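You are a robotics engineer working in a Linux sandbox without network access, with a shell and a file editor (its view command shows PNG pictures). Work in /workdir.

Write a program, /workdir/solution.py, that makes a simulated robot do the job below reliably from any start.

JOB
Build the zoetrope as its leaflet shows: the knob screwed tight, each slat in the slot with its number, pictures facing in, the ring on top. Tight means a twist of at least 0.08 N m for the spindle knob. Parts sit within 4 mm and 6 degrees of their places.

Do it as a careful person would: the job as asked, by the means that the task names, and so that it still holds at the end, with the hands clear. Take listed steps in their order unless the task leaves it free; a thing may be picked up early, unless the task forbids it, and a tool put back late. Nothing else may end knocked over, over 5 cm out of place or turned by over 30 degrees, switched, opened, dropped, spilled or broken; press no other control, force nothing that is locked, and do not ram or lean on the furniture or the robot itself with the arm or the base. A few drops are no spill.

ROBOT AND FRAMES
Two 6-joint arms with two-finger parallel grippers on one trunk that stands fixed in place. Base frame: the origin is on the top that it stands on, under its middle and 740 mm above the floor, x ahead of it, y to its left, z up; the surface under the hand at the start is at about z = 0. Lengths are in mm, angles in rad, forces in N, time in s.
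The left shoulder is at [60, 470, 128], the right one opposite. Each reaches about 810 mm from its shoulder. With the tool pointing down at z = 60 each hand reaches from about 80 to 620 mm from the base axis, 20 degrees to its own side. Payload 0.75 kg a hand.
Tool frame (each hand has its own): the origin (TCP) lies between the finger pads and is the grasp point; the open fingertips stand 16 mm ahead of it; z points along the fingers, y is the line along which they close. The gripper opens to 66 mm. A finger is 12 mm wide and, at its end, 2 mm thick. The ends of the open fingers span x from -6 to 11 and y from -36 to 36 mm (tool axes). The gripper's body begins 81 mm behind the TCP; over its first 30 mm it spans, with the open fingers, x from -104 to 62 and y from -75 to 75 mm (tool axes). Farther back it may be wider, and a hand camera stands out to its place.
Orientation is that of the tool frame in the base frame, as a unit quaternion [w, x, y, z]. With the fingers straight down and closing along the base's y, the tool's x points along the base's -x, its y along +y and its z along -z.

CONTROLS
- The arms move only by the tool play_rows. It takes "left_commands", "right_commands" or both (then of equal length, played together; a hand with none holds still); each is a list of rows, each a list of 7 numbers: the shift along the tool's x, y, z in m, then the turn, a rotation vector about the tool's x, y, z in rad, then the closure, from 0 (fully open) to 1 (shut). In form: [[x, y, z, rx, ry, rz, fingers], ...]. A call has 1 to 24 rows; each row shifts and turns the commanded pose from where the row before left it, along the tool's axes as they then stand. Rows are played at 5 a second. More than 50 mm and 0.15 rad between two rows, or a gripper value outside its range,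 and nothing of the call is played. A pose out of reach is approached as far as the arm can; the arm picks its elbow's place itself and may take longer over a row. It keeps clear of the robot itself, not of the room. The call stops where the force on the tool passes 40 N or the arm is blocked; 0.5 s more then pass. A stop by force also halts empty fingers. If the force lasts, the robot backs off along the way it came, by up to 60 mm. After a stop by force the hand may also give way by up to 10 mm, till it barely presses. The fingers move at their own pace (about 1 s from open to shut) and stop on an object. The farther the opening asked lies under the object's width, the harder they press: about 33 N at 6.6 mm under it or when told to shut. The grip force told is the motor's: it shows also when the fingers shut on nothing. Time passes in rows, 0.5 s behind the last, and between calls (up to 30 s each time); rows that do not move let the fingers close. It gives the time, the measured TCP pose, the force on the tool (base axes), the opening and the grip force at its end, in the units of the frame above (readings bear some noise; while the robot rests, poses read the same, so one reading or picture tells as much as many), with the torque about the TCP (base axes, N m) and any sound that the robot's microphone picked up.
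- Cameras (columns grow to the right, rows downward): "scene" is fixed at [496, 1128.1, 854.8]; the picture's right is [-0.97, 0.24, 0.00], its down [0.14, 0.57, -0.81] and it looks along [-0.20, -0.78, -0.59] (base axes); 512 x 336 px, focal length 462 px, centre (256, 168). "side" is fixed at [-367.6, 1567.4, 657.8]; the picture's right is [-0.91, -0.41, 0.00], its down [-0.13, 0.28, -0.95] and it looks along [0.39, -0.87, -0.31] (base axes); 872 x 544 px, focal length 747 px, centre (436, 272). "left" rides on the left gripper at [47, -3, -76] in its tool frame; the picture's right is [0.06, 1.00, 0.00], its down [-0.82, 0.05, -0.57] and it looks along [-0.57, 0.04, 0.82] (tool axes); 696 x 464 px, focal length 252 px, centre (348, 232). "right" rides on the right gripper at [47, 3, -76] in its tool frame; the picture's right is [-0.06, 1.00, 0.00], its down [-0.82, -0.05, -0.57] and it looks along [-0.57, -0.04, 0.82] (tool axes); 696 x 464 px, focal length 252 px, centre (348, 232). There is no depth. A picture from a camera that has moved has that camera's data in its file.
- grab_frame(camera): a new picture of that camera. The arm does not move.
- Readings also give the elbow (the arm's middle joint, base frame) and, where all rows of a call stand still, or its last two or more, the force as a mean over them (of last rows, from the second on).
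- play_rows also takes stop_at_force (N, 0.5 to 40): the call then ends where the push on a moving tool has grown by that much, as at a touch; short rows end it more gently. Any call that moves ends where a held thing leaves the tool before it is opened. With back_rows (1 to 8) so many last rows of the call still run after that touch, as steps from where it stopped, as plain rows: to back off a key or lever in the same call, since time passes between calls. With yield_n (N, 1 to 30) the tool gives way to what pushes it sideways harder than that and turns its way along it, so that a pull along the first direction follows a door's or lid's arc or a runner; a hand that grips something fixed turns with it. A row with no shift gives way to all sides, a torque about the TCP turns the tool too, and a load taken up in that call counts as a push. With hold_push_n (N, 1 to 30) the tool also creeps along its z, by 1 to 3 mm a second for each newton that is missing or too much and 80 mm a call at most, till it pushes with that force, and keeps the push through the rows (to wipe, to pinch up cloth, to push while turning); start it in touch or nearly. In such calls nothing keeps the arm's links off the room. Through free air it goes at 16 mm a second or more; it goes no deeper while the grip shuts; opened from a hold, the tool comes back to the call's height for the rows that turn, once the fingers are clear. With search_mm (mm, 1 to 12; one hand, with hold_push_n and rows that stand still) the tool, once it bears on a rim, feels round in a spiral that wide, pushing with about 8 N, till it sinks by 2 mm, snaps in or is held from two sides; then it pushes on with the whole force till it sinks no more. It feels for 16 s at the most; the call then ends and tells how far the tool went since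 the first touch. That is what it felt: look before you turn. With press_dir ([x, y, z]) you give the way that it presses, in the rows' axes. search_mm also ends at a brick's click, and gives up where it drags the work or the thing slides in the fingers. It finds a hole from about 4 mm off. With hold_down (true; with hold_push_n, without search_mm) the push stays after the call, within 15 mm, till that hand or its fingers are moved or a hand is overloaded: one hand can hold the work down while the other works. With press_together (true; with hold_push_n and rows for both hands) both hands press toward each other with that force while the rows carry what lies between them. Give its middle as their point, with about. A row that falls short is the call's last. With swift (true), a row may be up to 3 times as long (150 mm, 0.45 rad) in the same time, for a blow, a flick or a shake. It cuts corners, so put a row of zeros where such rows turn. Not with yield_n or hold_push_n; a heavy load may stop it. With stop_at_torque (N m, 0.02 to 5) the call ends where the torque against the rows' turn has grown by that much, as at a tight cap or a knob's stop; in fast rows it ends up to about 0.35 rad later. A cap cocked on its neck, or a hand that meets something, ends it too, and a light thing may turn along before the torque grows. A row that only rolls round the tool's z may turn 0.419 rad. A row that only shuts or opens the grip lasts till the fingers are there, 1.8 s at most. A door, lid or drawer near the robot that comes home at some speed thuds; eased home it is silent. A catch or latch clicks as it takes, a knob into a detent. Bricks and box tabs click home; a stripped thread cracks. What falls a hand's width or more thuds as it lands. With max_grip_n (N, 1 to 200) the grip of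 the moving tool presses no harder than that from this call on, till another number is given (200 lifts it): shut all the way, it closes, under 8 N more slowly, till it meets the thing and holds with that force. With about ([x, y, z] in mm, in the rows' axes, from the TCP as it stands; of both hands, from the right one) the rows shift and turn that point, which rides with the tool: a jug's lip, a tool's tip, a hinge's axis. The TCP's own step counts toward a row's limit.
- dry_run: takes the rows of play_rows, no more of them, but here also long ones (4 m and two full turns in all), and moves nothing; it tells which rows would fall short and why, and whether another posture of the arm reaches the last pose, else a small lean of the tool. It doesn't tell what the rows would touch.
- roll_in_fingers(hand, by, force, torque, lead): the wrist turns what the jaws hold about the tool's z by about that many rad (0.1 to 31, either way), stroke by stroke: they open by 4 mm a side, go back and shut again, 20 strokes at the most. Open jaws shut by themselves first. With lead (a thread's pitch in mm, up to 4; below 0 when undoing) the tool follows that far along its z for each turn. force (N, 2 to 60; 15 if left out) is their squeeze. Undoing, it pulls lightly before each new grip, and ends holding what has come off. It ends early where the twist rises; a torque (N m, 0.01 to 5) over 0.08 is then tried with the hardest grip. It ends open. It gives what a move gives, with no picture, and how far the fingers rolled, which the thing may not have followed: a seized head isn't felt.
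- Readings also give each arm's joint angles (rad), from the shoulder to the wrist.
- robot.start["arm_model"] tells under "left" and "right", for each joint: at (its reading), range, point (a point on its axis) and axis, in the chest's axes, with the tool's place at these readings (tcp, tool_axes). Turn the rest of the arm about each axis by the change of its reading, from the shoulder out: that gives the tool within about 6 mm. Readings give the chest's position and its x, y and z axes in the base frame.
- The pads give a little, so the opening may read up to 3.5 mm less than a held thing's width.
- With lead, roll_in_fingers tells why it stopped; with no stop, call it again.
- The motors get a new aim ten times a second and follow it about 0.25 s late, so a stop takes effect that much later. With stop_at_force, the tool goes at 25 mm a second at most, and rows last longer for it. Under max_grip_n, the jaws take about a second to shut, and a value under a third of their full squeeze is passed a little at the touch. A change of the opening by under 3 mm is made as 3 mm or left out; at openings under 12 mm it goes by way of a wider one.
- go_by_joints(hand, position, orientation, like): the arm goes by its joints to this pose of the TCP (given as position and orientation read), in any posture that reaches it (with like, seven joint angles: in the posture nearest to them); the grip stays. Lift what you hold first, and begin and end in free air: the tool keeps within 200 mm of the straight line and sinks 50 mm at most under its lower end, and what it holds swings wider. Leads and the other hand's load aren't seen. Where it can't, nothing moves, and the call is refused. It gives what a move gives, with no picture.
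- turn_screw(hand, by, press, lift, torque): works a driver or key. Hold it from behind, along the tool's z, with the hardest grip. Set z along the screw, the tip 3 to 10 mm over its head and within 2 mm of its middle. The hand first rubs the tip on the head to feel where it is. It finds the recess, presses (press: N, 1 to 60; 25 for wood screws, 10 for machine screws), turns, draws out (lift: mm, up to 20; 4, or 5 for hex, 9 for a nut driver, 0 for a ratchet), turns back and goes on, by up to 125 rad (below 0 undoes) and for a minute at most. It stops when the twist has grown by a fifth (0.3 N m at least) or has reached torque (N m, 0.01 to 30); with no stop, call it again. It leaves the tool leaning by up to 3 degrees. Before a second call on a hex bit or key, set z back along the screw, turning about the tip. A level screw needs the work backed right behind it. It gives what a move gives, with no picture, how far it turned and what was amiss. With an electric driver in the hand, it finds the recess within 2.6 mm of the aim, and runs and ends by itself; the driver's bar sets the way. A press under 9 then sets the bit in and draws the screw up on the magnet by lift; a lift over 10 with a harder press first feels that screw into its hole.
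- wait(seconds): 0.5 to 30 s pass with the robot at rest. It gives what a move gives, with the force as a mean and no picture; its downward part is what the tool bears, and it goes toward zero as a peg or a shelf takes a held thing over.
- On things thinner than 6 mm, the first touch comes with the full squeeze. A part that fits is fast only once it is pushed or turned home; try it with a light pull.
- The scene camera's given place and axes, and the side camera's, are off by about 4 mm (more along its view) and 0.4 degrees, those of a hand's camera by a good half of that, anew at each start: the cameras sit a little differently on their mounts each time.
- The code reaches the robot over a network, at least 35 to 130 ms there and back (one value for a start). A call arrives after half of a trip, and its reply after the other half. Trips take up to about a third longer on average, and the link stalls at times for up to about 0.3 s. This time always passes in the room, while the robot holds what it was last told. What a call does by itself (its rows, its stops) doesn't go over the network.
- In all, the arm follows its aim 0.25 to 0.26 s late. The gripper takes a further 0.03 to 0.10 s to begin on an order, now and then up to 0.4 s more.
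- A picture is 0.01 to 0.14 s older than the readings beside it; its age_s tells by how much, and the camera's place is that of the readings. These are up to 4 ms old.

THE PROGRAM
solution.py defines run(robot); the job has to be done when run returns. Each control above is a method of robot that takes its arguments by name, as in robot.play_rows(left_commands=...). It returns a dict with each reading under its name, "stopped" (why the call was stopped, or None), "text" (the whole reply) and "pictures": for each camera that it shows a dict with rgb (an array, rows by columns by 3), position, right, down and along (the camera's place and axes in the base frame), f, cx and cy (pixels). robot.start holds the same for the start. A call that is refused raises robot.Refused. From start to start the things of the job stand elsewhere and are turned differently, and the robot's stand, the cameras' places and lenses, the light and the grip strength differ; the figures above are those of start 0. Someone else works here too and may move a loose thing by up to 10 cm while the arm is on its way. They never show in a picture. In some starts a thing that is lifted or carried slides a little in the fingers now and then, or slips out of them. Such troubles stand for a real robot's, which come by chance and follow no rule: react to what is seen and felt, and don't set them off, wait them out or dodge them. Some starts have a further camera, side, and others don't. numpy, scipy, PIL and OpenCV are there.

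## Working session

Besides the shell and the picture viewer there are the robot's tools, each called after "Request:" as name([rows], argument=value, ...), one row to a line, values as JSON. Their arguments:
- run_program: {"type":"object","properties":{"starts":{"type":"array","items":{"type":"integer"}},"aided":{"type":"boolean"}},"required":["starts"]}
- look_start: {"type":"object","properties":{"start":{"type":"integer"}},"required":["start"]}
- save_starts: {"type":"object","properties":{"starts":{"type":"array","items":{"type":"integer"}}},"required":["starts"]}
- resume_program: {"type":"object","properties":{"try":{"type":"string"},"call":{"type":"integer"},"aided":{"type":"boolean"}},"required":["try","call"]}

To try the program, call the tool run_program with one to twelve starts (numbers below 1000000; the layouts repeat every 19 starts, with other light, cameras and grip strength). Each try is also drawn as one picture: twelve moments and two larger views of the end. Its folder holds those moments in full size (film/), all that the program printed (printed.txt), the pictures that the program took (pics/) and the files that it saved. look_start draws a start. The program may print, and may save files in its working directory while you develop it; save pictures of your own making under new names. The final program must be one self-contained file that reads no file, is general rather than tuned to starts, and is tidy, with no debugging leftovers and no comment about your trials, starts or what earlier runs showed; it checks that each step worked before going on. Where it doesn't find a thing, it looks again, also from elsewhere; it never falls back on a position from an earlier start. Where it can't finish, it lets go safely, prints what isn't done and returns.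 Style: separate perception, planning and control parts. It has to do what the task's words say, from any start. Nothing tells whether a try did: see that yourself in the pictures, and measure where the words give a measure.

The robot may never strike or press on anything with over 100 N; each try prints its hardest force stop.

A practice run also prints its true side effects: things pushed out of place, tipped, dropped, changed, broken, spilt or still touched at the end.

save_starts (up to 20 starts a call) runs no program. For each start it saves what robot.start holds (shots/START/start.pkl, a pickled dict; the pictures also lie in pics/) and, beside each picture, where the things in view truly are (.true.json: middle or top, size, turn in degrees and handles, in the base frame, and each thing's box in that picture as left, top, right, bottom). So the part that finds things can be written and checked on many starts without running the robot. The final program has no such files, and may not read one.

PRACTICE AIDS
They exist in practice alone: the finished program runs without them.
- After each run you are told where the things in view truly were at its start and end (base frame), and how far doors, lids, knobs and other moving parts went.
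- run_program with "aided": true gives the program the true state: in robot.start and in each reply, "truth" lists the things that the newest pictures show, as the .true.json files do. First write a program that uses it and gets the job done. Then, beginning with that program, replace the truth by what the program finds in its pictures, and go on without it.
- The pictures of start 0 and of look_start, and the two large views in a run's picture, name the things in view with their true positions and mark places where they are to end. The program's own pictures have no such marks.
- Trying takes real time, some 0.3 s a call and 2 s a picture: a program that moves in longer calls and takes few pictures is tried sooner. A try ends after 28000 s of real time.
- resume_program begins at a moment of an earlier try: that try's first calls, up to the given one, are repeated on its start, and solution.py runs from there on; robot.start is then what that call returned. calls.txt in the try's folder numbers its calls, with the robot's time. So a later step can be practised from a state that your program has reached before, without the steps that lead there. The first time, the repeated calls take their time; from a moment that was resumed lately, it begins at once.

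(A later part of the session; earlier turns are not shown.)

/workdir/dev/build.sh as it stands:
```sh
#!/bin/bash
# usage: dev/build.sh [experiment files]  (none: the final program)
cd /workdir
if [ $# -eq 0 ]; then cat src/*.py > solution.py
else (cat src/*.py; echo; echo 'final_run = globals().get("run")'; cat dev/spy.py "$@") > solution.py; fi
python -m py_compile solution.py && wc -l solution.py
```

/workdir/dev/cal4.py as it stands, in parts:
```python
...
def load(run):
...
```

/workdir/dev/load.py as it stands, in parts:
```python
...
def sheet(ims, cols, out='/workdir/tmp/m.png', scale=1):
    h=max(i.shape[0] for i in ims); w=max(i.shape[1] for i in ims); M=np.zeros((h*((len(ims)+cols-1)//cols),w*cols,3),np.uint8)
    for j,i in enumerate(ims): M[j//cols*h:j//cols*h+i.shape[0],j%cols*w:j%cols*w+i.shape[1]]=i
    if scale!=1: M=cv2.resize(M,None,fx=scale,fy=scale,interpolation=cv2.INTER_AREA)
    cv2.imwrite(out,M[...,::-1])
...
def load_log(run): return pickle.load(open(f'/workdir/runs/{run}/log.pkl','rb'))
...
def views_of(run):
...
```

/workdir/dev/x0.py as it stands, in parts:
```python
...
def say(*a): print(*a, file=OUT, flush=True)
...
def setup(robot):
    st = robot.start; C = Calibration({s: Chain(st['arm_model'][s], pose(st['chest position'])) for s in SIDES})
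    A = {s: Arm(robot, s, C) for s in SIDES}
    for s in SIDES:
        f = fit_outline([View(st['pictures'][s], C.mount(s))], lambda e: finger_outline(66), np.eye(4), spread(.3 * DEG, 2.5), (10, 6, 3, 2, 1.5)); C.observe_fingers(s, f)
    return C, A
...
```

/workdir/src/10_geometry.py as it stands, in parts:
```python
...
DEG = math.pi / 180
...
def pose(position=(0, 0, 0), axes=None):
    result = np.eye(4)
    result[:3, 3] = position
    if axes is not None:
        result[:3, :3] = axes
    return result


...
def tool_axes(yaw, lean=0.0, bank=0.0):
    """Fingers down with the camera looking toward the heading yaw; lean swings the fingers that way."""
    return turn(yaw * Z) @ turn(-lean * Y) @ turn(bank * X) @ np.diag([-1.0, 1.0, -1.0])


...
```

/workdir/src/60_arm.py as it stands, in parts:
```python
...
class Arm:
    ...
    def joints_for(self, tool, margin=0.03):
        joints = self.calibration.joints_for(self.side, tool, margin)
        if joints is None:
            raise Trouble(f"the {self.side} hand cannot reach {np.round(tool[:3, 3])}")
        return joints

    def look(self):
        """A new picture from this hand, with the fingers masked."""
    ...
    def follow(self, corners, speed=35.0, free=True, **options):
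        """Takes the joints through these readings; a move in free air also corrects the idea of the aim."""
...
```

```bash
cd /workdir && cat dev/e7.py dev/e9.py dev/e10.py dev/e11.py dev/e12.py dev/e13.py; python dev/lay.py
```

```text
def go(robot):
    C, A = setup(robot); L, R = A['left'], A['right']; T = robot.truths
    R.follow([R.joints_for(pose((330, -330, 260), tool_axes(.4)))])
    t = T['slotted disc']; C.set_landmark('disc', pose((*t['centre'][:2], 9), turn((t['yaw'] + 90) * DEG * Z)), spread((.01 * DEG, .01 * DEG, .5 * DEG), (.4, .4, .2)))
    calibrate(L, C)
    t = T['zoetrope foot']; C.set_landmark('foot', pose((*t['centre'][:2], 0)), spread(.01 * DEG, (1.5, 1.5, .1)))
    refind_foot(L, C, COLLAR_TOP)
    top = COLLAR_TOP
    for name, rad, h, con in (('brass bearing', 13, 12, OUT_OF_BRASS), ('slotted disc', 0, 26, 0), ('white spacer', 9.5, 12, OUT_OF_WHITE)):
        robot.tag = name; t = T[name]; disc = rad == 0; say('==', name, len(LOG))
        shape = disc_outline if disc else (lambda e: tube_outline(e, rad, h, BORE, con))
        B = C.landmarks['disc'] if disc else pose(np.array(t['centre']) - Z * h / 2)
        H = pick(L, shape, B, 28 if disc else 17.5, bearing_to(L, B[:3, 3])); L.glide(shifted(L.tool, 40 * Z)); say('lifted', L.gap, L.force)
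        F = lambda: C.landmarks['foot'][:3, 3]; hd = bearing_to(L, F())
        entry = lambda z: level(H, F() + z * Z, hd)
        travel(L, entry(115), 180)
        for it in range(2):
            H, v = in_hand(L, shape, H)
            v.hide(carry(v.tool @ H, np.r_[rim(24) * (rad or 78), rim(24) * (rad or 78) + (16 if disc else h) * Z]))
            if top < 40: see_foot(L, C, foot_outline, v, (3, 2, 1.5))
            elif not disc: see_disc(L, C, lambda e: disc_outline(e, bare_hub=False), False)
            ok = L.settle(above(L, entry(95), 6), tol(.7, 3, .35, 2), H[:3, 3]); say('settle', ok, (L.tool @ H)[:3, 3] - F())
        drop(L, 16, 5); say('dropped', (L.tool @ H)[:3, 3] - F(), L.force); L.look()
        if (L.tool @ H)[2, 3] > 91:
            L.play([L.aim] * 3, hold_push_n=5, search_mm=4); say('search', extra(L.reply)); L.aim = L.joints.copy()
            say('searched', (L.tool @ H)[:3, 3] - F()); L.look()
            if (L.tool @ H)[2, 3] > 92: return
        L.glide(entry(top - 4), 6, False); say('down', (L.tool @ H)[:3, 3] - F(), L.force, extra(L.reply)); L.look()
        L.follow([L.joints]); L.set_gap(50); L.glide(entry(135)); L.look(); top += h; state(robot)
        if disc:
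            C.set_landmark('disc', pose(F() + (top - 26) * Z, turn(heading((entry(0) @ H)[:3, 0]) * Z)), spread((1 * DEG, 1 * DEG, 3 * DEG), 2)); see_disc(L, C)
            say('disc', C.landmarks['disc'][:3, 3], C.landmarks['disc'][:3, 2], F()); C.set_landmark('foot', pose(C.landmarks['disc'][:3, 3] * (1, 1, 0)), spread(.01 * DEG, (.3, .3, .1)))
        if top < 50:
            robot.tag = 'move foot'; say('== move', len(LOG))
            G = pose(F() + 72 * Z, tool_axes(hd)) @ pose((-PAD_MIDDLE, 0, 0)); L.glide(G); L.settle(G, tol(1, 3, .6, 3)); L.set_gap(0); say(L.gap)
            L.glide(shifted(G, 15 * Z)); L.call('wait', seconds=1); say('weight', L.force, twist_between(shifted(G, 15 * Z), L.tool) * U6); L.look()
            to = np.array([240, 10, 0]) - F(); L.glide(shifted(G, 15 * Z + to)); L.settle(shifted(G, 6 * Z + to), tol(.7, 3, 2, 2)); drop(L, 8); L.set_gap(40); L.glide(shifted(L.tool, 60 * Z))
            C.set_landmark('foot', pose((240, 10, 0)), spread(.01 * DEG, (3, 3, .1))); refind_foot(L, C, top); see_foot(L, C, lambda e: joined([foot_base_outline(e), spindle_outline(e, top)])); state(robot)
    robot.tag = 'end'; say('== end', len(LOG))
    travel(L, pose((330, 330, 260), tool_axes(-.4))); L.look()
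    calibrate(R, C, ((0, 20, 260), (25, 25, 230), (-25, 15, 230)))
    travel(R, pose((300, -250, 280), tool_axes(.3))); R.look(); state(robot)
def roll(a, by, rate=.4, **k):
    n = math.ceil(abs(by) / rate); base = a.aim.copy(); sgn = 1
    return a.play([base + np.eye(6)[5] * by * (i + 1) / n for i in range(n)], **k)
def go(robot):
    C, A, M = restore(robot, '009_start16/knob'); L, R = A['left'], A['right']; H = M['H']
    F = lambda: C.landmarks['disc'][:3, 3] * (1, 1, 0); hd = bearing_to(R, F())
    z = R.tool[2, 3] + 1
    for stroke in range(8):
        R.set_gap(40); roll(R, -2.7 - R.aim[5])
        G = pose(F() + z * Z, turn_onto(R.tool[:3, 2], -Z) @ R.tool[:3, :3]); R.settle(G, tol(.7, 5, .6, 1.5)); R.set_gap(0); say('regrip', twist_between(G, R.tool) * U6, R.gap)
        drop(R, 4, 1); z0 = R.tool[2, 3]
        for k in range(4):
            ok = roll(R, 1.35, .2, stop_at_torque=0.12); say(stroke, k, ok, R.tool[:3, 3] - F(), 'lag', (R.aim - R.joints) * 1000, R.force, R.reply['right_moment'])
            if not ok: break
        z += R.tool[2, 3] - z0
        R.look(); state(robot)
        if not ok: break
    keep('tight', C, A)
    for k in range(8):
        roll(R, .02); say('more', R.joints[5], 'lag', (R.aim - R.joints) * 1000, R.reply['right_moment'], extra(R.reply))
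        if abs(R.reply['right_moment'][2]) > .3: break
    R.look(); state(robot)
    R.set_gap(50); R.glide(shifted(R.tool, 50 * Z)); R.look(); state(robot); keep('done', C, A)
def go(robot):
    C, A, M = restore(robot, '010_start16/done'); L, R = A['left'], A['right']
    C.loosen('disc', spread((0, 0, 3 * DEG), (2, 2, 0))); shape = lambda e: disc_outline(e, bare_hub=False)
    P = C.landmarks['disc'][:3, 3]; travel(R, look_pose('right', P, tool_axes(bearing_to(R, P), 10 * DEG), 200, v=110), 180); see_disc(R, C, shape); see_disc(R, C, shape, False)
    for k, xy in ((1, (497, -243)), (3, (494.3, -405)), (11, (495.6, -297))):
        S = pose((*xy, 9), turn(-1 * DEG * Z)); say('== slat', k, len(LOG))
        travel(R, look_pose('right', S[:3, 3] + 50 * Z, tool_axes(0, 25 * DEG), 200, v=200), 200); v = R.look()
        f = fit_outline([v], lambda e: slat_outline(e, 14), S, spread(1.5 * DEG, (3, 3, .5)), (8, 5, 3, 2, 1.5)); say('front', twist_between(S, f.pose) * U6, f.share, f.count); S = f.pose
        D = C.landmarks['disc']; slot = lambda: C.landmarks['disc'] @ slot_frame(k); out = heading(slot()[:3, 0]); hd = bearing_to(R, slot()[:3, 3])
        sg = 1 if abs(wrapped(out + math.pi / 2 - hd)) < 2.2 else -1; say('slot', slot()[:3, 3], out / DEG, hd / DEG, sg)
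        grasp = lambda S: S @ pose(84 * Z, tool_axes(sg * math.pi / 2)) @ pose((-PAD_MIDDLE, 0, 0))
        R.set_gap(24); travel(R, shifted(grasp(S), 35 * Z), 160); v = R.look()
        f = fit_outline([v], lambda e: slat_outline(e, 14), S, spread(.7 * DEG, (1.5, 1.5, .5)), (4, 3, 2, 1.5)); say('hover', twist_between(S, f.pose) * U6, f.share, f.count); S = f.pose
        G = grasp(S); R.glide(shifted(G, 10 * Z)); R.settle(above(R, G, 10), tol(1, 1.5, .7, 2)); drop(R, 10, free=True); say('at grasp', twist_between(G, R.tool) * U6); R.look()
        R.set_gap(0); say('gap', R.gap); H = inverse(R.tool) @ S; R.glide(shifted(R.tool, 35 * Z), 8); say('lifted', R.gap, R.force)
        entry = lambda z: slot() @ pose(z * Z) @ inverse(H)
        travel(R, entry(22), 225)
        for it in range(2):
            H, v = in_hand(R, lambda e: slat_outline(e, 0, 66), H); say('  H', H[:3, 3], H[:3, 2], H[:3, 0])
            v.hide(carry(v.tool @ H, list(itertools.product((-1.5, 1.5), (-15, 15), (0, 85)))))
            D = C.landmarks['disc']; f = fit_outline([v], shape, D, C.doubt(v, D[:3, 3], 'disc')); say('disc', twist_between(D, f.pose) * U6, f.share, C.observe(v, 'disc', f))
            say('settle', R.settle(above(R, entry(0), 5), tol(.7, .6, .35, 2), H[:3, 3]), twist_between(slot(), R.tool @ H) * U6)
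        R.look(); keep(f'slat{k}', C, A, H=H)
        for i in range(3):
            drop(R, 8, 3); say('dropped', (inverse(slot()) @ R.tool @ H)[:3, 3], R.force, extra(R.reply)); R.look() if i != 1 else 0
        R.follow([R.joints]); R.set_gap(20); R.glide(shifted(R.tool, 35 * Z)); C.loosen('disc', spread((0, 0, 1 * DEG), (.5, .5, 0))); see_disc(R, C, shape, False)
        state(robot); say([(t['centre'], t['yaw'], t['tilt']) for t in robot.seen if 'slat' in t['name'] and t['centre'][0] < 400])
    keep('done', C, A)
def go(robot):
    C, A, M = restore(robot, '011_start16/slat1'); L, R = A['left'], A['right']; H = M['H']; k = 1
    H = pose((3.5, 0, 86.8), np.array([[0, 1, 0], [1, 0, 0], [0, 0, -1.]]).T @ np.diag([1, 1, 1])); shape = lambda e: disc_outline(e, bare_hub=False)
    say(M['H'], H)
    slot = lambda: C.landmarks['disc'] @ slot_frame(k); entry = lambda z, dx=0, dy=0: slot() @ pose((dx, dy, z)) @ inverse(H)
    for dx, dy in ((0, 0), (0, 0), (.7, 0), (-.7, 0), (0, 1), (0, -1), (1.4, 0), (-1.4, 0), (0, 2), (0, -2), (0, 0)):
        R.glide(entry(12)); R.glide(entry(10, 14)); H, v = slat_in_hand(R, H)
        v.hide(carry(v.tool @ H, list(itertools.product((-1.5, 1.5), (-15, 15), (0, 85))))); C.loosen('disc', spread((0, 0, 2 * DEG), (.3, .3, 0)))
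        D = C.landmarks['disc']; f = fit_outline([v], shape, D, C.doubt(v, D[:3, 3], 'disc'), (6, 3, 2, 1.5)); say('disc', twist_between(D, f.pose) * U6, f.share, C.observe(v, 'disc', f))
        n = len(LOG); R.glide(entry(6, dx, dy)); ok = R.settle(above(R, entry(0, dx, dy), 4.5), tol(.8, .7, .3, 1.8), H[:3, 3], 12); say((dx, dy), 'settle', ok, len(LOG) - n, (inverse(slot()) @ R.tool @ H)[:3, 3])
        z = (inverse(slot()) @ R.tool @ H)[2, 3]
        drop(R, z + 5, 4); p = (inverse(slot()) @ R.tool @ H)[:3, 3]; say('   dropped', p, R.force, extra(R.reply))
        if p[2] < -2:
            drop(R, 12, 4); say('   deeper', (inverse(slot()) @ R.tool @ H)[:3, 3], R.force, extra(R.reply))
        else:
            R.look(); R.play([R.aim] * 3, hold_push_n=3, search_mm=3); R.aim = R.joints.copy(); say('   search', R.reply['t'], (inverse(slot()) @ R.tool @ H)[:3, 3], extra(R.reply))
    R.look(); keep('done', C, A, H=H)
def red_mask(v):
    h, s, val = colours(v.rgb); return ((h < 20) | (h > 345)) & (s > .45) & (val > .15) & (v.hidden == 0)
def go(robot):
    C, A, M = restore(robot, '011_start16/slat1'); L, R = A['left'], A['right']; k = 1
    H = pose((1.2, 0, 86.8), np.array([[0, 1, 0], [1, 0, 0], [0, 0, -1.]])); shape = lambda e: disc_outline(e, bare_hub=False)
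    slot = lambda: C.landmarks['disc'] @ slot_frame(k); entry = lambda z, dx=0, dy=0: slot() @ pose((dx, dy, z)) @ inverse(H)
    slats = lambda: say([(t['centre'], t['yaw'], t['tilt']) for t in robot.seen if 'slat' in t['name'] and t['centre'][0] < 400])
    R.glide(entry(10, 14)); H, v = slat_in_hand(R, H)
    R.glide(entry(6)); R.settle(above(R, entry(0), 5), tol(1, 1, .7, 2.5), H[:3, 3]); drop(R, 14, 4); say((inverse(slot()) @ R.tool @ H)[:3, 3]); drop(R, 12, 3); say((inverse(slot()) @ R.tool @ H)[:3, 3], R.force)
    R.look(); slats(); state(robot)
    c = C.landmarks['disc'][:3, 3]; G = entry(-12); R.follow([R.joints_for(turned_about(c, a * DEG * Z) @ G) for a in range(5, 65, 5)], 15, False); R.look(); slats(); state(robot); say(R.force)
    drop(R, 8, 3); R.look(); slats(); R.follow([R.joints]); R.set_gap(16); R.glide(shifted(R.tool, 35 * Z)); R.look(); slats(); state(robot)
    R.call('wait', seconds=3); R.look(); slats(); state(robot)
    travel(R, look_pose('right', c + 50 * Z, tool_axes(bearing_to(R, c), 20 * DEG), 220, v=110), 180); R.look()
    P = np.array([380, -213, 9.]); R.set_gap(40); travel(R, look_pose('right', P, tool_axes(bearing_to(R, P), 0), 260, v=100), 180); R.look()
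    travel(R, look_pose('right', P, tool_axes(bearing_to(R, P), 35 * DEG), 200, v=100), 180); R.look()
    out = -math.pi * .6; G = pose(P + 70.5 * toward(out) + 19 * Z, tool_axes(out + math.pi / 2)) @ pose((-PAD_MIDDLE, 0, 0))
    travel(R, shifted(G, 40 * Z), 180); R.look(); R.glide(shifted(G, 14 * Z)); R.settle(above(R, G, 14), tol(1, 2, 1, 2)); drop(R, 14, free=True); R.set_gap(0); say('gap', R.gap); R.look()
    R.glide(shifted(R.tool, 60 * Z)); R.look(); state(robot); say(R.force, R.reply['right_moment'])
    T = pose((330, -150, 250), tool_axes(0, 0, 50 * DEG)); R.follow([R.joints_for(pose((330, -230, 230), tool_axes(0))), R.joints_for(T)]); R.look(); state(robot)
    c = robot.truths['top ring']['centre']; say(c)
    L.follow([L.joints_for(look_pose('left', c, tool_axes(-math.pi / 2, 80 * DEG), 280, v=110))]); L.look()
def go(robot):
    C, A = setup(robot)
    def at(a, hd, r, z, lean):
        T = pose(a.chain.shoulder * (1, 1, 0) + r * toward(hd) + z * Z, tool_axes(hd, lean)); a.follow([a.joints_for(T)]); return a.look()
    for s, sg in (('right', 1), ('left', -1)):
        a = A[s]
        for hd, r, z, lean in ((72, 340, 320, 10), (60, 210, 320, -5), (5, 190, 320, -5), (28, 400, 340, 22), (0, 400, 320, 10), (18, 290, 240, 32)):
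            at(a, sg * hd * DEG, r, z, lean * DEG)
0 bea(360,229,15,0) dis(153,249,22,7) foo(236,46,47,0) spa(376,77,6,0) R (400.0, -380.0) L (411.0, 474.0) 12 [381, 377, 245] [349, -50, 246] ['side']
1 bea(268,428,15,0) dis(274,234,22,0) foo(325,26,47,0) spa(459,216,15,0) R (497.0, -395.0) L (485.0, 463.0) 12 [286, 207, 301] [286, -35, 265] ['side']
2 bea(198,327,6,0) dis(228,208,21,6) foo(324,34,47,0) spa(208,412,9,90) R (499.0, -416.0) L (475.0, 480.0) 12 [325, 263, 281] [340, -90, 243] ['side']
3 bea(500,504,6,0) dis(137,232,20,5) foo(240,34,47,0) spa(227,457,15,0) R (403.0, -415.0) L (411.0, 474.0) 12 [309, 282, 316] [341, -87, 243] ['side']
4 bea(215,426,6,0) dis(255,282,22,0) foo(352,42,47,0) spa(290,400,15,0) R (480.0, -412.0) L (507.0, 480.0) 12 [275, 221, 325] [286, -40, 283] ['side']
5 bea(254,453,15,0) dis(311,319,22,0) foo(266,95,47,0) spa(113,248,6,0) R (430.0, -360.0) L (461.0, 524.0) 12 [300, 290, 270] [287, -27, 243] ['side']
6 bea(337,438,15,0) dis(227,248,21,6) foo(318,49,47,0) spa(242,394,15,0) R (511.0, -406.0) L (500.0, 464.0) 12 [345, 235, 245] [344, -77, 243] ['side']
7 bea(292,445,15,0) dis(330,267,22,0) foo(336,25,47,0) spa(205,411,9,90) R (511.0, -406.0) L (477.0, 474.0) 12 [402, 324, 244] [349, -45, 243] ['side']
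8 bea(512,482,6,0) dis(246,247,22,0) foo(216,34,47,0) spa(319,112,6,0) R (400.0, -422.0) L (398.0, 451.0) 12 [361, 305, 271] [287, -21, 242] ['side']
9 boa(396,339,11,0) dis(249,420,21,6) foo(350,39,47,0) kno(409,-301,18,0) rin(320,-173,17,0) spa(701,278,6,0) R (501.0, -284.0) L (511.0, 474.0) 10 [338, 244, 245] [340, -94, 243] ['side']
10 bea(268,149,6,0) dis(271,302,22,0) foo(356,34,47,0) spa(314,183,15,0) R (502.0, -389.0) L (511.0, 474.0) 12 [278, 218, 319] [347, -60, 243] ['side']
11 bea(313,499,15,0) dis(261,269,22,0) foo(215,48,47,0) spa(27,148,6,0) R (377.0, -416.0) L (411.0, 474.0) 12 [340, 242, 245] [350, -50, 243] ['side']
12 bea(411,476,15,0) dis(225,301,22,6) foo(317,60,47,0) spa(246,423,15,0) R (499.0, -368.0) L (488.0, 451.0) 12 [411, 368, 244] [287, -25, 243] ['side']
13 bea(241,526,15,0) dis(284,321,22,0) foo(307,90,47,0) spa(163,242,9,90) R (451.0, -333.0) L (427.0, 530.0) 12 [360, 369, 245] [395, -470, 203] ['side']
14 bea(123,290,6,0) dis(261,269,22,0) foo(237,59,47,0) spa(109,345,6,0) R (398.0, -418.0) L (411.0, 474.0) 12 [292, 300, 331] [350, -48, 243] ['side']
15 bea(428,229,15,0) dis(242,399,22,0) foo(314,6,47,0) spa(632,456,6,0) R (501.0, -411.0) L (491.0, 460.0) 12 [307, 174, 244] [348, -58, 243] ['side']
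16 bea(222,68,6,0) dis(237,285,22,0) foo(324,32,47,0) spa(284,416,15,0) R (494.0, -405.0) L (485.0, 480.0) 12 [301, 183, 244] [285, -49, 285] ['side']
17 bea(360,519,6,0) dis(265,235,22,0) foo(335,10,47,0) spa(191,411,6,0) R (490.0, -413.0) L (511.0, 474.0) 12 [304, 178, 245] [342, -88, 244] ['side']
18 bea(472,192,15,0) dis(244,388,21,6) foo(360,9,47,0) spa(388,130,6,0) R (487.0, -393.0) L (506.0, 479.0) 12 [282, 213, 295] [345, -71, 243] ['side']
```

View /workdir/start0/pics/000_scene.png

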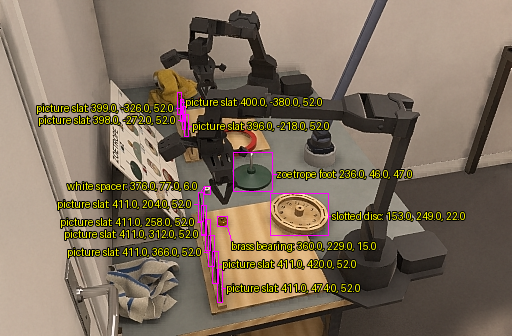

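```bash
cd /workdir && cat > tmp/a.py <<'E'
exec(open('dev/load.py').read())
st,C,V=views_of('014_start28')
sheet([v.rgb.astype(np.uint8) for v in V],3,scale=.85)
print(st['pictures'].keys())
import json
for f in sorted(glob.glob('shots/9/pics/*.true.json')):
    print(f,[(t['name'],t['centre']) for t in json.load(open(f)) if 'slat' not in t['name']] if isinstance(json.load(open(f)),list) else json.load(open(f)).keys())
E
python tmp/a.py
```

```text
dict_keys(['scene', 'right', 'left', 'side'])
shots/9/pics/000_left.true.json dict_keys(['time_s', 'things'])
shots/9/pics/000_right.true.json dict_keys(['time_s', 'things'])
shots/9/pics/000_scene.true.json dict_keys(['time_s', 'things'])
shots/9/pics/000_side.true.json dict_keys(['time_s', 'things'])
```

View /workdir/tmp/m.png

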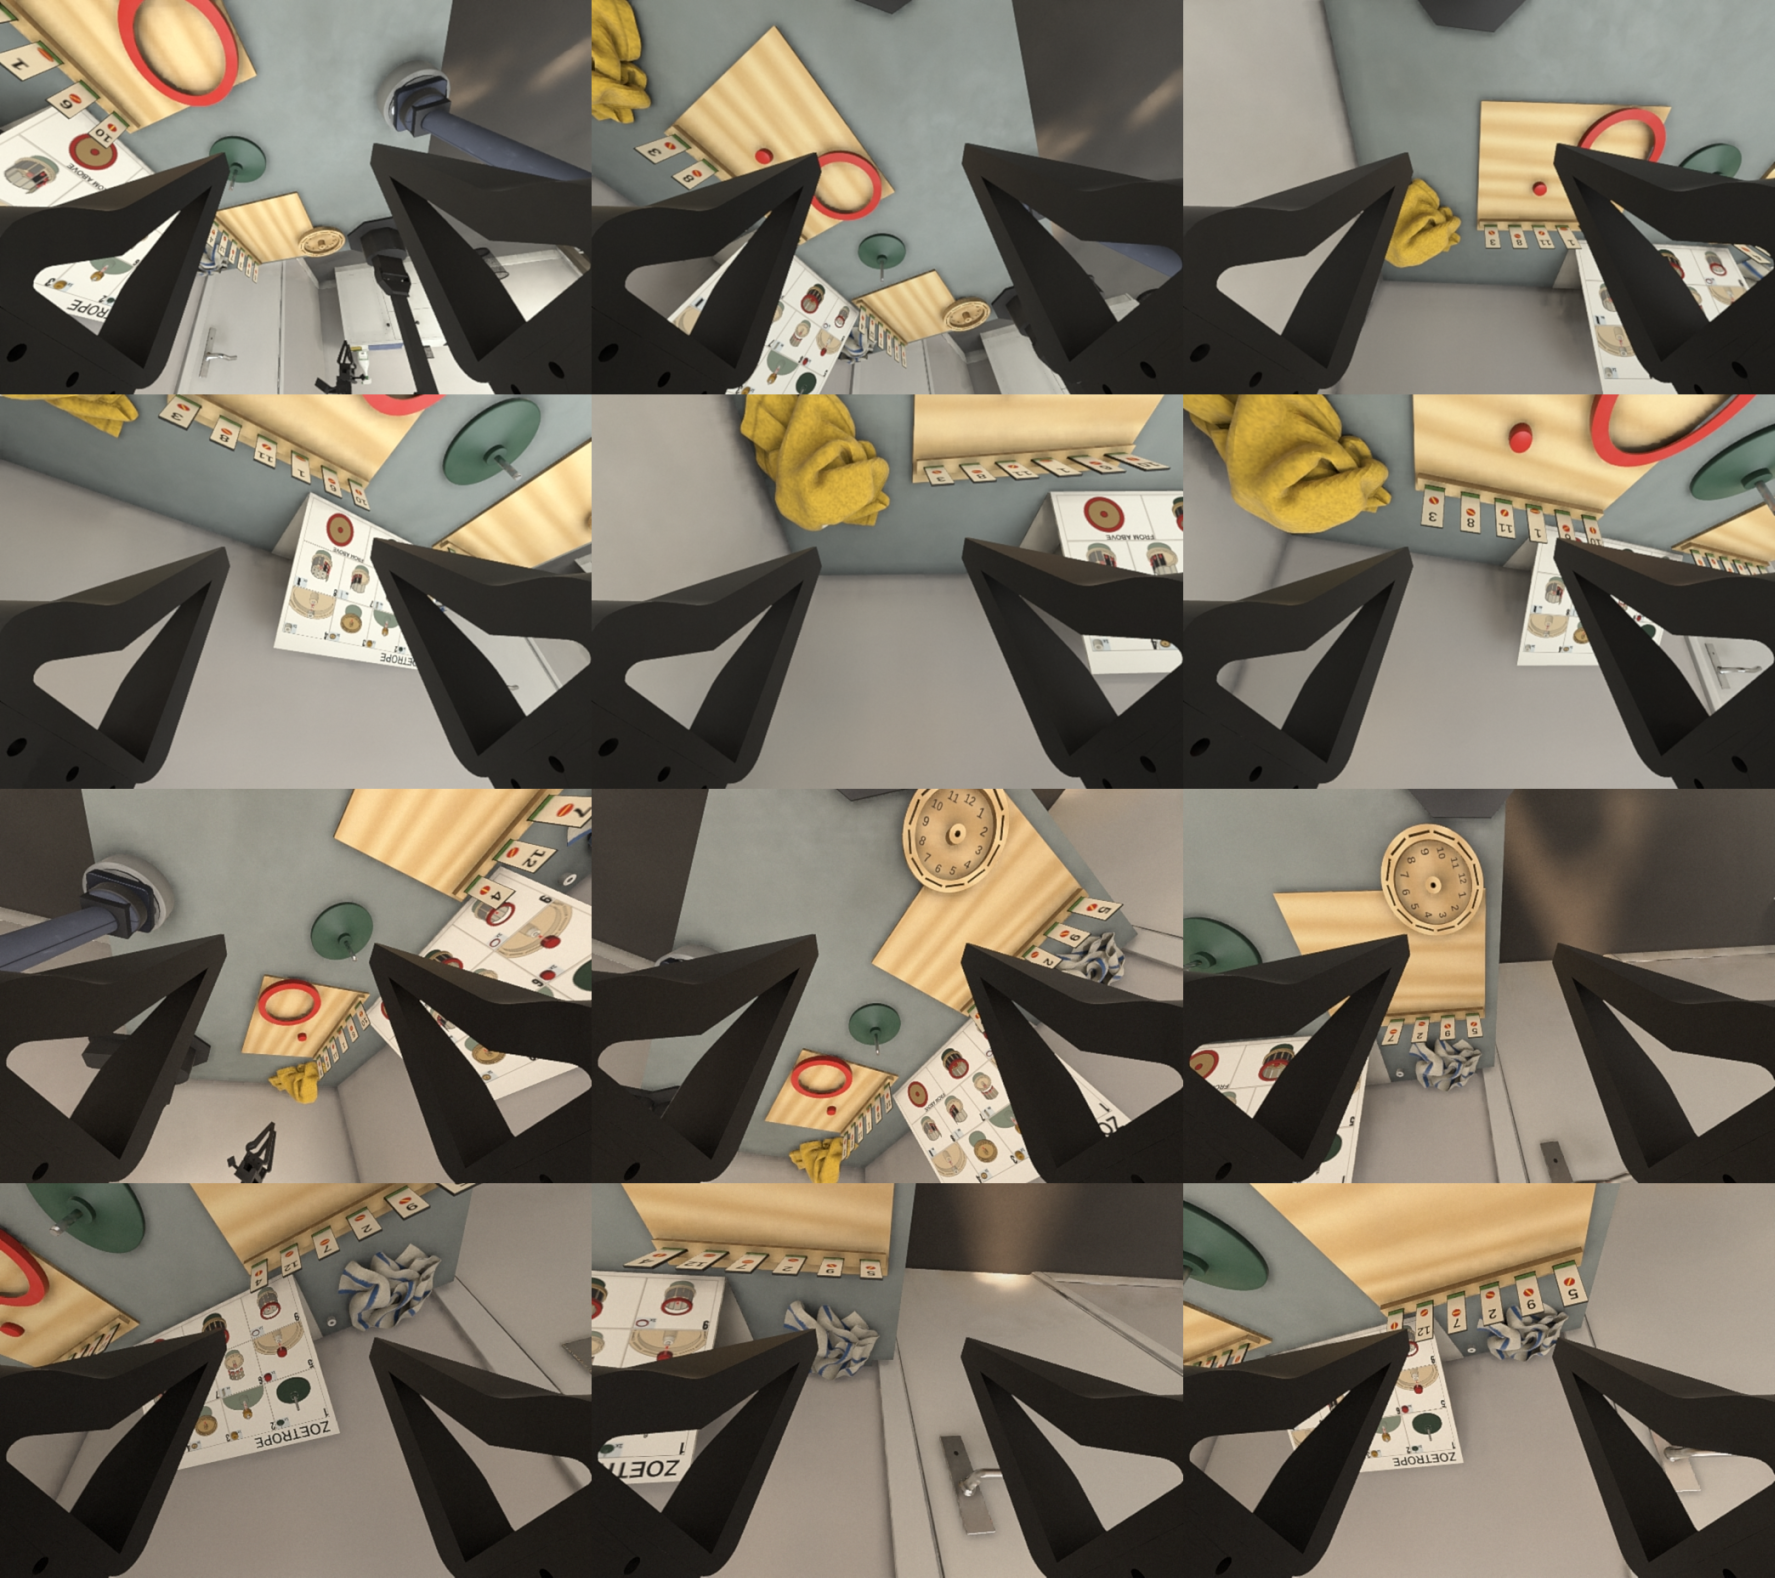

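```bash
cd /workdir && cat > dev/e14.py <<'E'
def go(robot):
    C, A = setup(robot); L, R = A['left'], A['right']
    def at(a, P, yaw, lean):
        T = pose(P, tool_axes(yaw * DEG, lean * DEG)); q = C.joints_for(a.side, T, .03)
        if q is None: say('no', P); return
        a.follow([q]); a.look(); say(P, [(t['name'], t['centre']) for t in robot.seen if 'slat' not in t['name']])
    at(R, (330, -330, 330), 0, 0)
    for P, yaw, lean in (((450, 470, 330), 0, 10), ((640, 470, 260), -30, 40), ((690, 440, 220), -75, 55), ((560, 520, 260), 0, 30), ((350, 500, 300), 0, 0), ((250, 620, 250), -100, 10), ((200, 250, 300), -120, 10), ((60, 220, 300), -130, 10), ((-50, 200, 280), -180, 0),((60, 220, 300), -130, 10), ((330, 300, 330), 0, 0), ((330, 250, 200), 100, 35)):
        at(L, P, yaw, lean)
    for P, yaw, lean in (((450, -470, 330), 0, 10), ((640, -470, 260), 30, 40), ((690, -440, 220), 75, 55), ((560, -520, 300), 0, 30), ((350, -500, 300), 0, 0), ((200, -250, 300), 120, 10), ((60, -220, 300), 130, 10)):
        at(R, P, yaw, lean)
E
dev/build.sh dev/x0.py dev/e14.py
```

```text
869 solution.py
```

Request:
run_program(starts=[9], aided=true)

```text
start 9: the program ran to its end; ended at 52 s after 36 calls; force stops 0; side effects: none; picture: runs/015_start9/film.png
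truly, at the start (base frame, mm): zoetrope foot middle [350.0, 39.0, 47.0], turned -77.0 degrees; slotted disc middle [249.0, 420.0, 21.0], turned 11.0 degrees; white spacer middle [701.0, 278.0, 6.0], turned 79.0 degrees; picture slat middle [497.0, -230.0, 52.0], turned -86.0 degrees; picture slat middle [511.0, 366.0, 52.0], turned -90.0 degrees; picture slat middle [511.0, 204.0, 52.0], turned -90.0 degrees; picture slat middle [511.0, 474.0, 52.0], turned -90.0 degrees; picture slat middle [494.0, -176.0, 52.0], turned -86.0 degrees; picture slat middle [511.0, 312.0, 52.0], turned -90.0 degrees; picture slat middle [511.0, 420.0, 52.0], turned -90.0 degrees; picture slat middle [491.0, -122.0, 52.0], turned -86.0 degrees; picture slat middle [501.0, -284.0, 52.0], turned -86.0 degrees; picture slat middle [511.0, 258.0, 52.0], turned -90.0 degrees; top ring middle [320.0, -173.0, 17.0], turned -106.0 degrees; spindle knob middle [409.0, -301.0, 18.0], turned -2.0 degrees; disc board middle [396.0, 339.0, 11.0], turned -90.0 degrees
truly, at the end (base frame, mm): zoetrope foot middle [350.0, 39.0, 47.0], turned -77.0 degrees; slotted disc middle [249.0, 420.0, 21.0], turned 11.0 degrees; white spacer middle [701.0, 278.0, 6.0], turned 79.0 degrees; picture slat middle [497.0, -230.0, 52.0], turned -86.0 degrees; picture slat middle [511.0, 366.0, 52.0], turned -90.0 degrees; picture slat middle [511.0, 204.0, 52.0], turned -90.0 degrees; picture slat middle [511.0, 474.0, 52.0], turned -90.0 degrees; picture slat middle [494.0, -176.0, 52.0], turned -86.0 degrees; picture slat middle [511.0, 312.0, 52.0], turned -90.0 degrees; picture slat middle [511.0, 420.0, 52.0], turned -90.0 degrees; picture slat middle [491.0, -122.0, 52.0], turned -86.0 degrees; picture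 slat middle [511.0, 258.0, 52.0], turned -90.0 degrees; top ring middle [320.0, -173.0, 17.0], turned -106.0 degrees; spindle knob middle [409.0, -301.0, 18.0], turned -2.0 degrees; disc board middle [396.0, 339.0, 11.0], turned -90.0 degrees; zoetrope leaflet middle [648.0, 34.0, 133.0], turned -90.0 degrees
```

```bash
cd /workdir && cat runs/015_start9/out.txt | cut -c1-330; cat > tmp/a.py <<'E'
exec(open('dev/load.py').read())
st,C,V=views_of('015_start9')
sheet([v.rgb[:330].astype(np.uint8) for v in V[1:]],4,scale=.7)
for v in V:
    for t in v.truth or []:
        if 'leaf' in t['name']: print(t); break
    else: continue
    break
E
python tmp/a.py
```

```text
(330, -330, 330) [('zoetrope foot', [350.0, 39.0, 47.0]), ('slotted disc', [249.0, 420.0, 21.0]), ('white spacer', [701.0, 278.0, 6.0]), ('top ring', [320.0, -173.0, 17.0])]
(450, 470, 330) [('zoetrope foot', [350.0, 39.0, 47.0]), ('slotted disc', [249.0, 420.0, 21.0]), ('white spacer', [701.0, 278.0, 6.0]), ('top ring', [320.0, -173.0, 17.0])]
(640, 470, 260) [('zoetrope foot', [350.0, 39.0, 47.0]), ('slotted disc', [249.0, 420.0, 21.0]), ('white spacer', [701.0, 278.0, 6.0]), ('top ring', [320.0, -173.0, 17.0])]
no (690, 440, 220)
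(560, 520, 260) [('zoetrope foot', [350.0, 39.0, 47.0]), ('slotted disc', [249.0, 420.0, 21.0]), ('white spacer', [701.0, 278.0, 6.0]), ('top ring', [320.0, -173.0, 17.0])]
(350, 500, 300) [('zoetrope foot', [350.0, 39.0, 47.0]), ('slotted disc', [249.0, 420.0, 21.0]), ('white spacer', [701.0, 278.0, 6.0]), ('top ring', [320.0, -173.0, 17.0])]
(250, 620, 250) [('zoetrope foot', [350.0, 39.0, 47.0]), ('slotted disc', [249.0, 420.0, 21.0]), ('white spacer', [701.0, 278.0, 6.0]), ('top ring', [320.0, -173.0, 17.0])]
(200, 250, 300) [('zoetrope foot', [350.0, 39.0, 47.0]), ('slotted disc', [249.0, 420.0, 21.0]), ('white spacer', [701.0, 278.0, 6.0]), ('top ring', [320.0, -173.0, 17.0])]
(60, 220, 300) [('zoetrope foot', [350.0, 39.0, 47.0]), ('slotted disc', [249.0, 420.0, 21.0]), ('white spacer', [701.0, 278.0, 6.0]), ('top ring', [320.0, -173.0, 17.0])]
(-50, 200, 280) [('zoetrope foot', [350.0, 39.0, 47.0]), ('slotted disc', [249.0, 420.0, 21.0]), ('white spacer', [701.0, 278.0, 6.0]), ('top ring', [320.0, -173.0, 17.0])]
(60, 220, 300) [('zoetrope foot', [350.0, 39.0, 47.0]), ('slotted disc', [249.0, 420.0, 21.0]), ('white spacer', [701.0, 278.0, 6.0]), ('top ring', [320.0, -173.0, 17.0])]
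(330, 300, 330) [('zoetrope foot', [350.0, 39.0, 47.0]), ('slotted disc', [249.0, 420.0, 21.0]), ('white spacer', [701.0, 278.0, 6.0]), ('top ring', [320.0, -173.0, 17.0])]
(330, 250, 200) [('zoetrope foot', [350.0, 39.0, 47.0]), ('slotted disc', [249.0, 420.0, 21.0]), ('white spacer', [701.0, 278.0, 6.0]), ('top ring', [320.0, -173.0, 17.0])]
(450, -470, 330) [('zoetrope foot', [350.0, 39.0, 47.0]), ('slotted disc', [249.0, 420.0, 21.0]), ('white spacer', [701.0, 278.0, 6.0]), ('top ring', [320.0, -173.0, 17.0])]
(640, -470, 260) [('zoetrope foot', [350.0, 39.0, 47.0]), ('slotted disc', [249.0, 420.0, 21.0]), ('white spacer', [701.0, 278.0, 6.0]), ('top ring', [320.0, -173.0, 17.0]), ('spindle knob', [409.0, -301.0, 18.0]), ('disc board', [396.0, 339.0, 11.0]), ('yellow t-shirt', [516.0, -559.0, 32.0])]
no (690, -440, 220)
(560, -520, 300) [('zoetrope foot', [350.0, 39.0, 47.0]), ('slotted disc', [249.0, 420.0, 21.0]), ('white spacer', [701.0, 278.0, 6.0]), ('top ring', [320.0, -173.0, 17.0]), ('spindle knob', [409.0, -301.0, 18.0]), ('disc board', [396.0, 339.0, 11.0]), ('yellow t-shirt', [516.0, -559.0, 32.0])]
(350, -500, 300) [('zoetrope foot', [350.0, 39.0, 47.0]), ('slotted disc', [249.0, 420.0, 21.0]), ('white spacer', [701.0, 278.0, 6.0]), ('top ring', [320.0, -173.0, 17.0]), ('spindle knob', [409.0, -301.0, 18.0]), ('disc board', [396.0, 339.0, 11.0])]
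(200, -250, 300) [('zoetrope foot', [350.0, 39.0, 47.0]), ('slotted disc', [249.0, 420.0, 21.0]), ('white spacer', [701.0, 278.0, 6.0]), ('top ring', [320.0, -173.0, 17.0]), ('spindle knob', [409.0, -301.0, 18.0]), ('disc board', [396.0, 339.0, 11.0]), ('ring board', [385.0, -264.0, 11.0])]
(60, -220, 300) [('zoetrope foot', [350.0, 39.0, 47.0]), ('slotted disc', [249.0, 420.0, 21.0]), ('white spacer', [701.0, 278.0, 6.0]), ('top ring', [320.0, -173.0, 17.0]), ('spindle knob', [409.0, -301.0, 18.0]), ('disc board', [396.0, 339.0, 11.0]), ('zoetrope leaflet', [648.0, 34.0, 133.0])]
{'name': 'zoetrope leaflet', 'centre': [648.0, 34.0, 133.0], 'size': [420.0, 193.0, 265.0], 'yaw': -90.0, 'tilt': 0, 'foot_top_z': [0.0, 265.0]}
```

View /workdir/tmp/m.png

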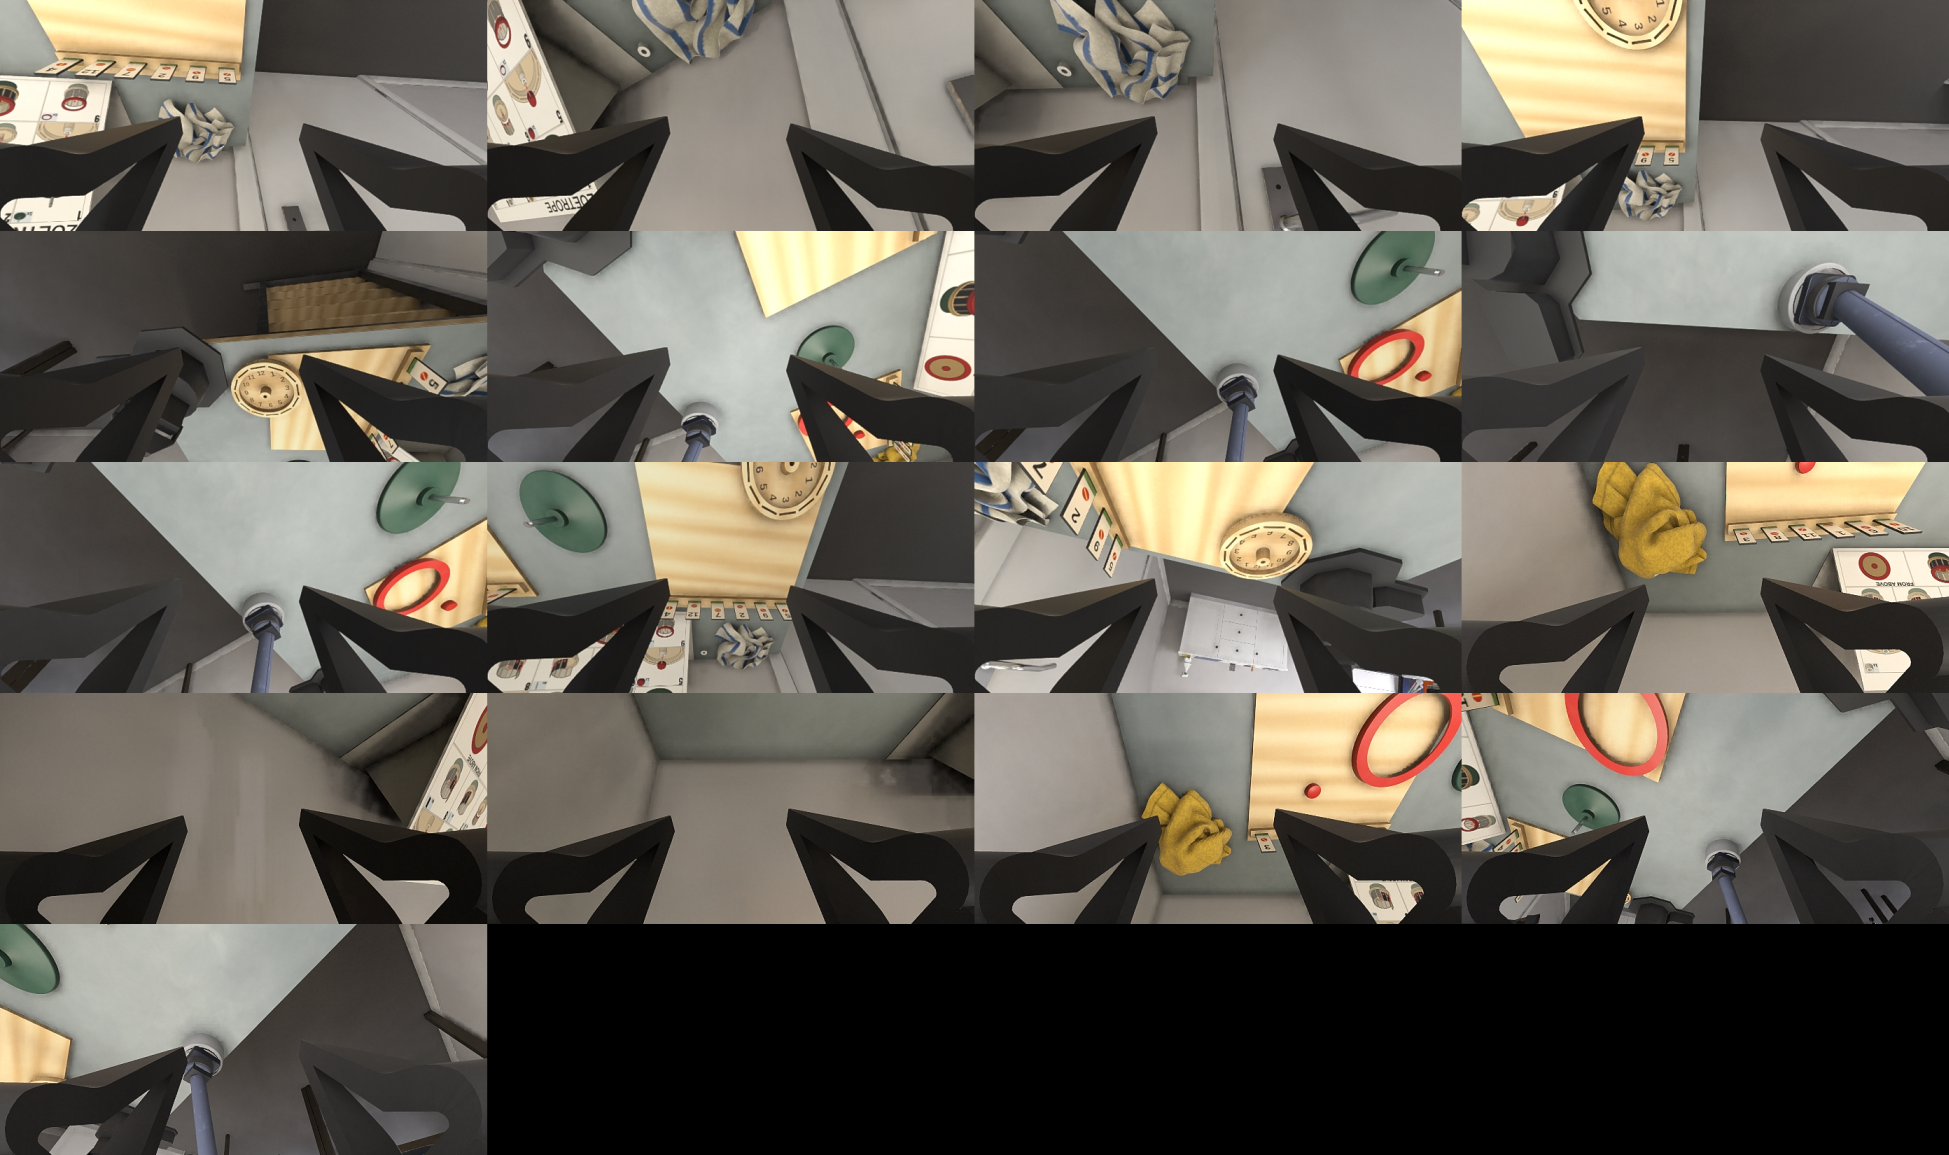

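```bash
cd /workdir
cat > tmp/a.py <<'E'
exec(open('dev/load.py').read())
import json
for r in sorted(glob.glob('runs/0*')):
    try: L=load_log(r[5:])
    except Exception as e: continue
    d={}
    for n,k,rep,tag in L:
        for t in (rep.get('truth') or []) if isinstance(rep,dict) else []:
            if 'slat' not in t['name']: d.setdefault(t['name'],t)
    print(r,[(k,t['centre'],t['yaw']) for k,t in d.items() if 'leaf' in k or 'board' in k])
print({k:t['size'] for k,t in d.items()})
st=L[0][2]; print(np.array(st['arm_model']['left']['range']))
for s in range(19):
    T={}
    for f in glob.glob(f'shots/{s}/pics/*.true.json'):
        for t in json.load(open(f))['things']: T[t['name']]=t
    print(s,[(k[:12],T[k]['centre'],T[k]['yaw'],T[k]['tilt']) for k in T if k.split()[-1] in('leaflet','ring','knob')])
E
python tmp/a.py
```

```text
runs/004_start4 []
runs/004_start7 []
runs/005_start2 []
runs/006_start0 []
runs/006_start13 []
runs/006_start15 []
runs/006_start9 [('disc board', [396.0, 339.0, 11.0], -90.0)]
runs/007_start17 []
runs/008_start16 []
runs/009_start16 []
runs/010_start16 []
runs/011_start16 []
runs/012_start16 []
runs/013_start16 []
runs/014_start19 []
runs/014_start21 []
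runs/014_start22 []
runs/014_start24 []
runs/014_start26 []
runs/014_start27 []
runs/014_start28 []
runs/014_start30 []
runs/014_start32 []
runs/014_start34 []
runs/014_start36 []
runs/014_start37 []
runs/015_start9 [('disc board', [396.0, 339.0, 11.0], -90.0), ('ring board', [385.0, -264.0, 11.0], -86.0), ('zoetrope leaflet', [648.0, 34.0, 133.0], -90.0)]Traceback (most recent call last):
  File "/workdir/tmp/a.py", line 11, in <module>
    print({k:t['size'] for k,t in d.items()})
             ~^^^^^^^^
KeyError: 'size'
```

```bash
cd /workdir && cat > tmp/a.py <<'E'
exec(open('dev/load.py').read())
import json
L=load_log('015_start9'); d={}
for n,k,rep,tag in L:
    for t in (rep.get('truth') or []): d.setdefault(t['name'],t)
print({k:t.get('size') for k,t in d.items()})
st=L[0][2]; print(np.array(st['arm_model']['left']['range']).T)
for s in range(19):
    T={}
    for f in glob.glob(f'shots/{s}/pics/*.true.json'):
        for t in json.load(open(f))['things']: T[t['name']]=t
    print(s,[(k[-4:],T[k]['centre'],T[k]['tilt']) for k in T if k.split()[-1] in('leaflet','ring','knob')])
E
python tmp/a.py; nproc; python -c "import cv2,scipy,PIL;print(cv2.__version__,scipy.__version__,PIL.__version__)"
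```

```text
{'zoetrope foot': [124.0, 124.0, 95.0], 'slotted disc': [156.0, 156.0, 26.0], 'white spacer': [19.0, 19.0, 12.0], 'picture slat': [30.0, 3.0, 85.0], 'top ring': [158.0, 158.0, 16.0], 'spindle knob': [28.0, 28.0, 17.0], 'disc board': [330.0, 280.0, 21.0], 'yellow t-shirt': None, 'ring board': [330.0, 280.0, 21.0], 'zoetrope leaflet': [420.0, 193.0, 265.0]}
[[-3.05 -1.82  0.    0.03 -3.05 -1.83 -3.05]
 [ 3.05  1.22  0.    3.11  3.05  2.2   3.05]]
0 []
1 []
2 []
3 []
4 []
5 []
6 []
7 []
8 []
9 [('ring', [320.0, -173.0, 17.0], 0), ('knob', [409.0, -301.0, 18.0], 0)]
10 []
11 []
12 []
13 []
14 []
15 []
16 []
17 []
18 []
2
4.12.0 1.16.1 12.3.0
```

```bash
cd /workdir && cat > tmp/a.py <<'E'
exec(open('dev/load.py').read())
ims=[]
for run in ('009_start16','013_start16'):
    L=load_log(run)
    P=[r['pictures'][k['camera']]['rgb'] for n,k,r,t in L if n=='grab_frame']
    print(run,len(P))
    ims+= P[:6] if run[2]=='9' else P[-6:]
sheet([i[:300,98:598] for i in ims],4,scale=.9)
E
python tmp/a.py
```

```text
009_start16 16
013_start16 14
```

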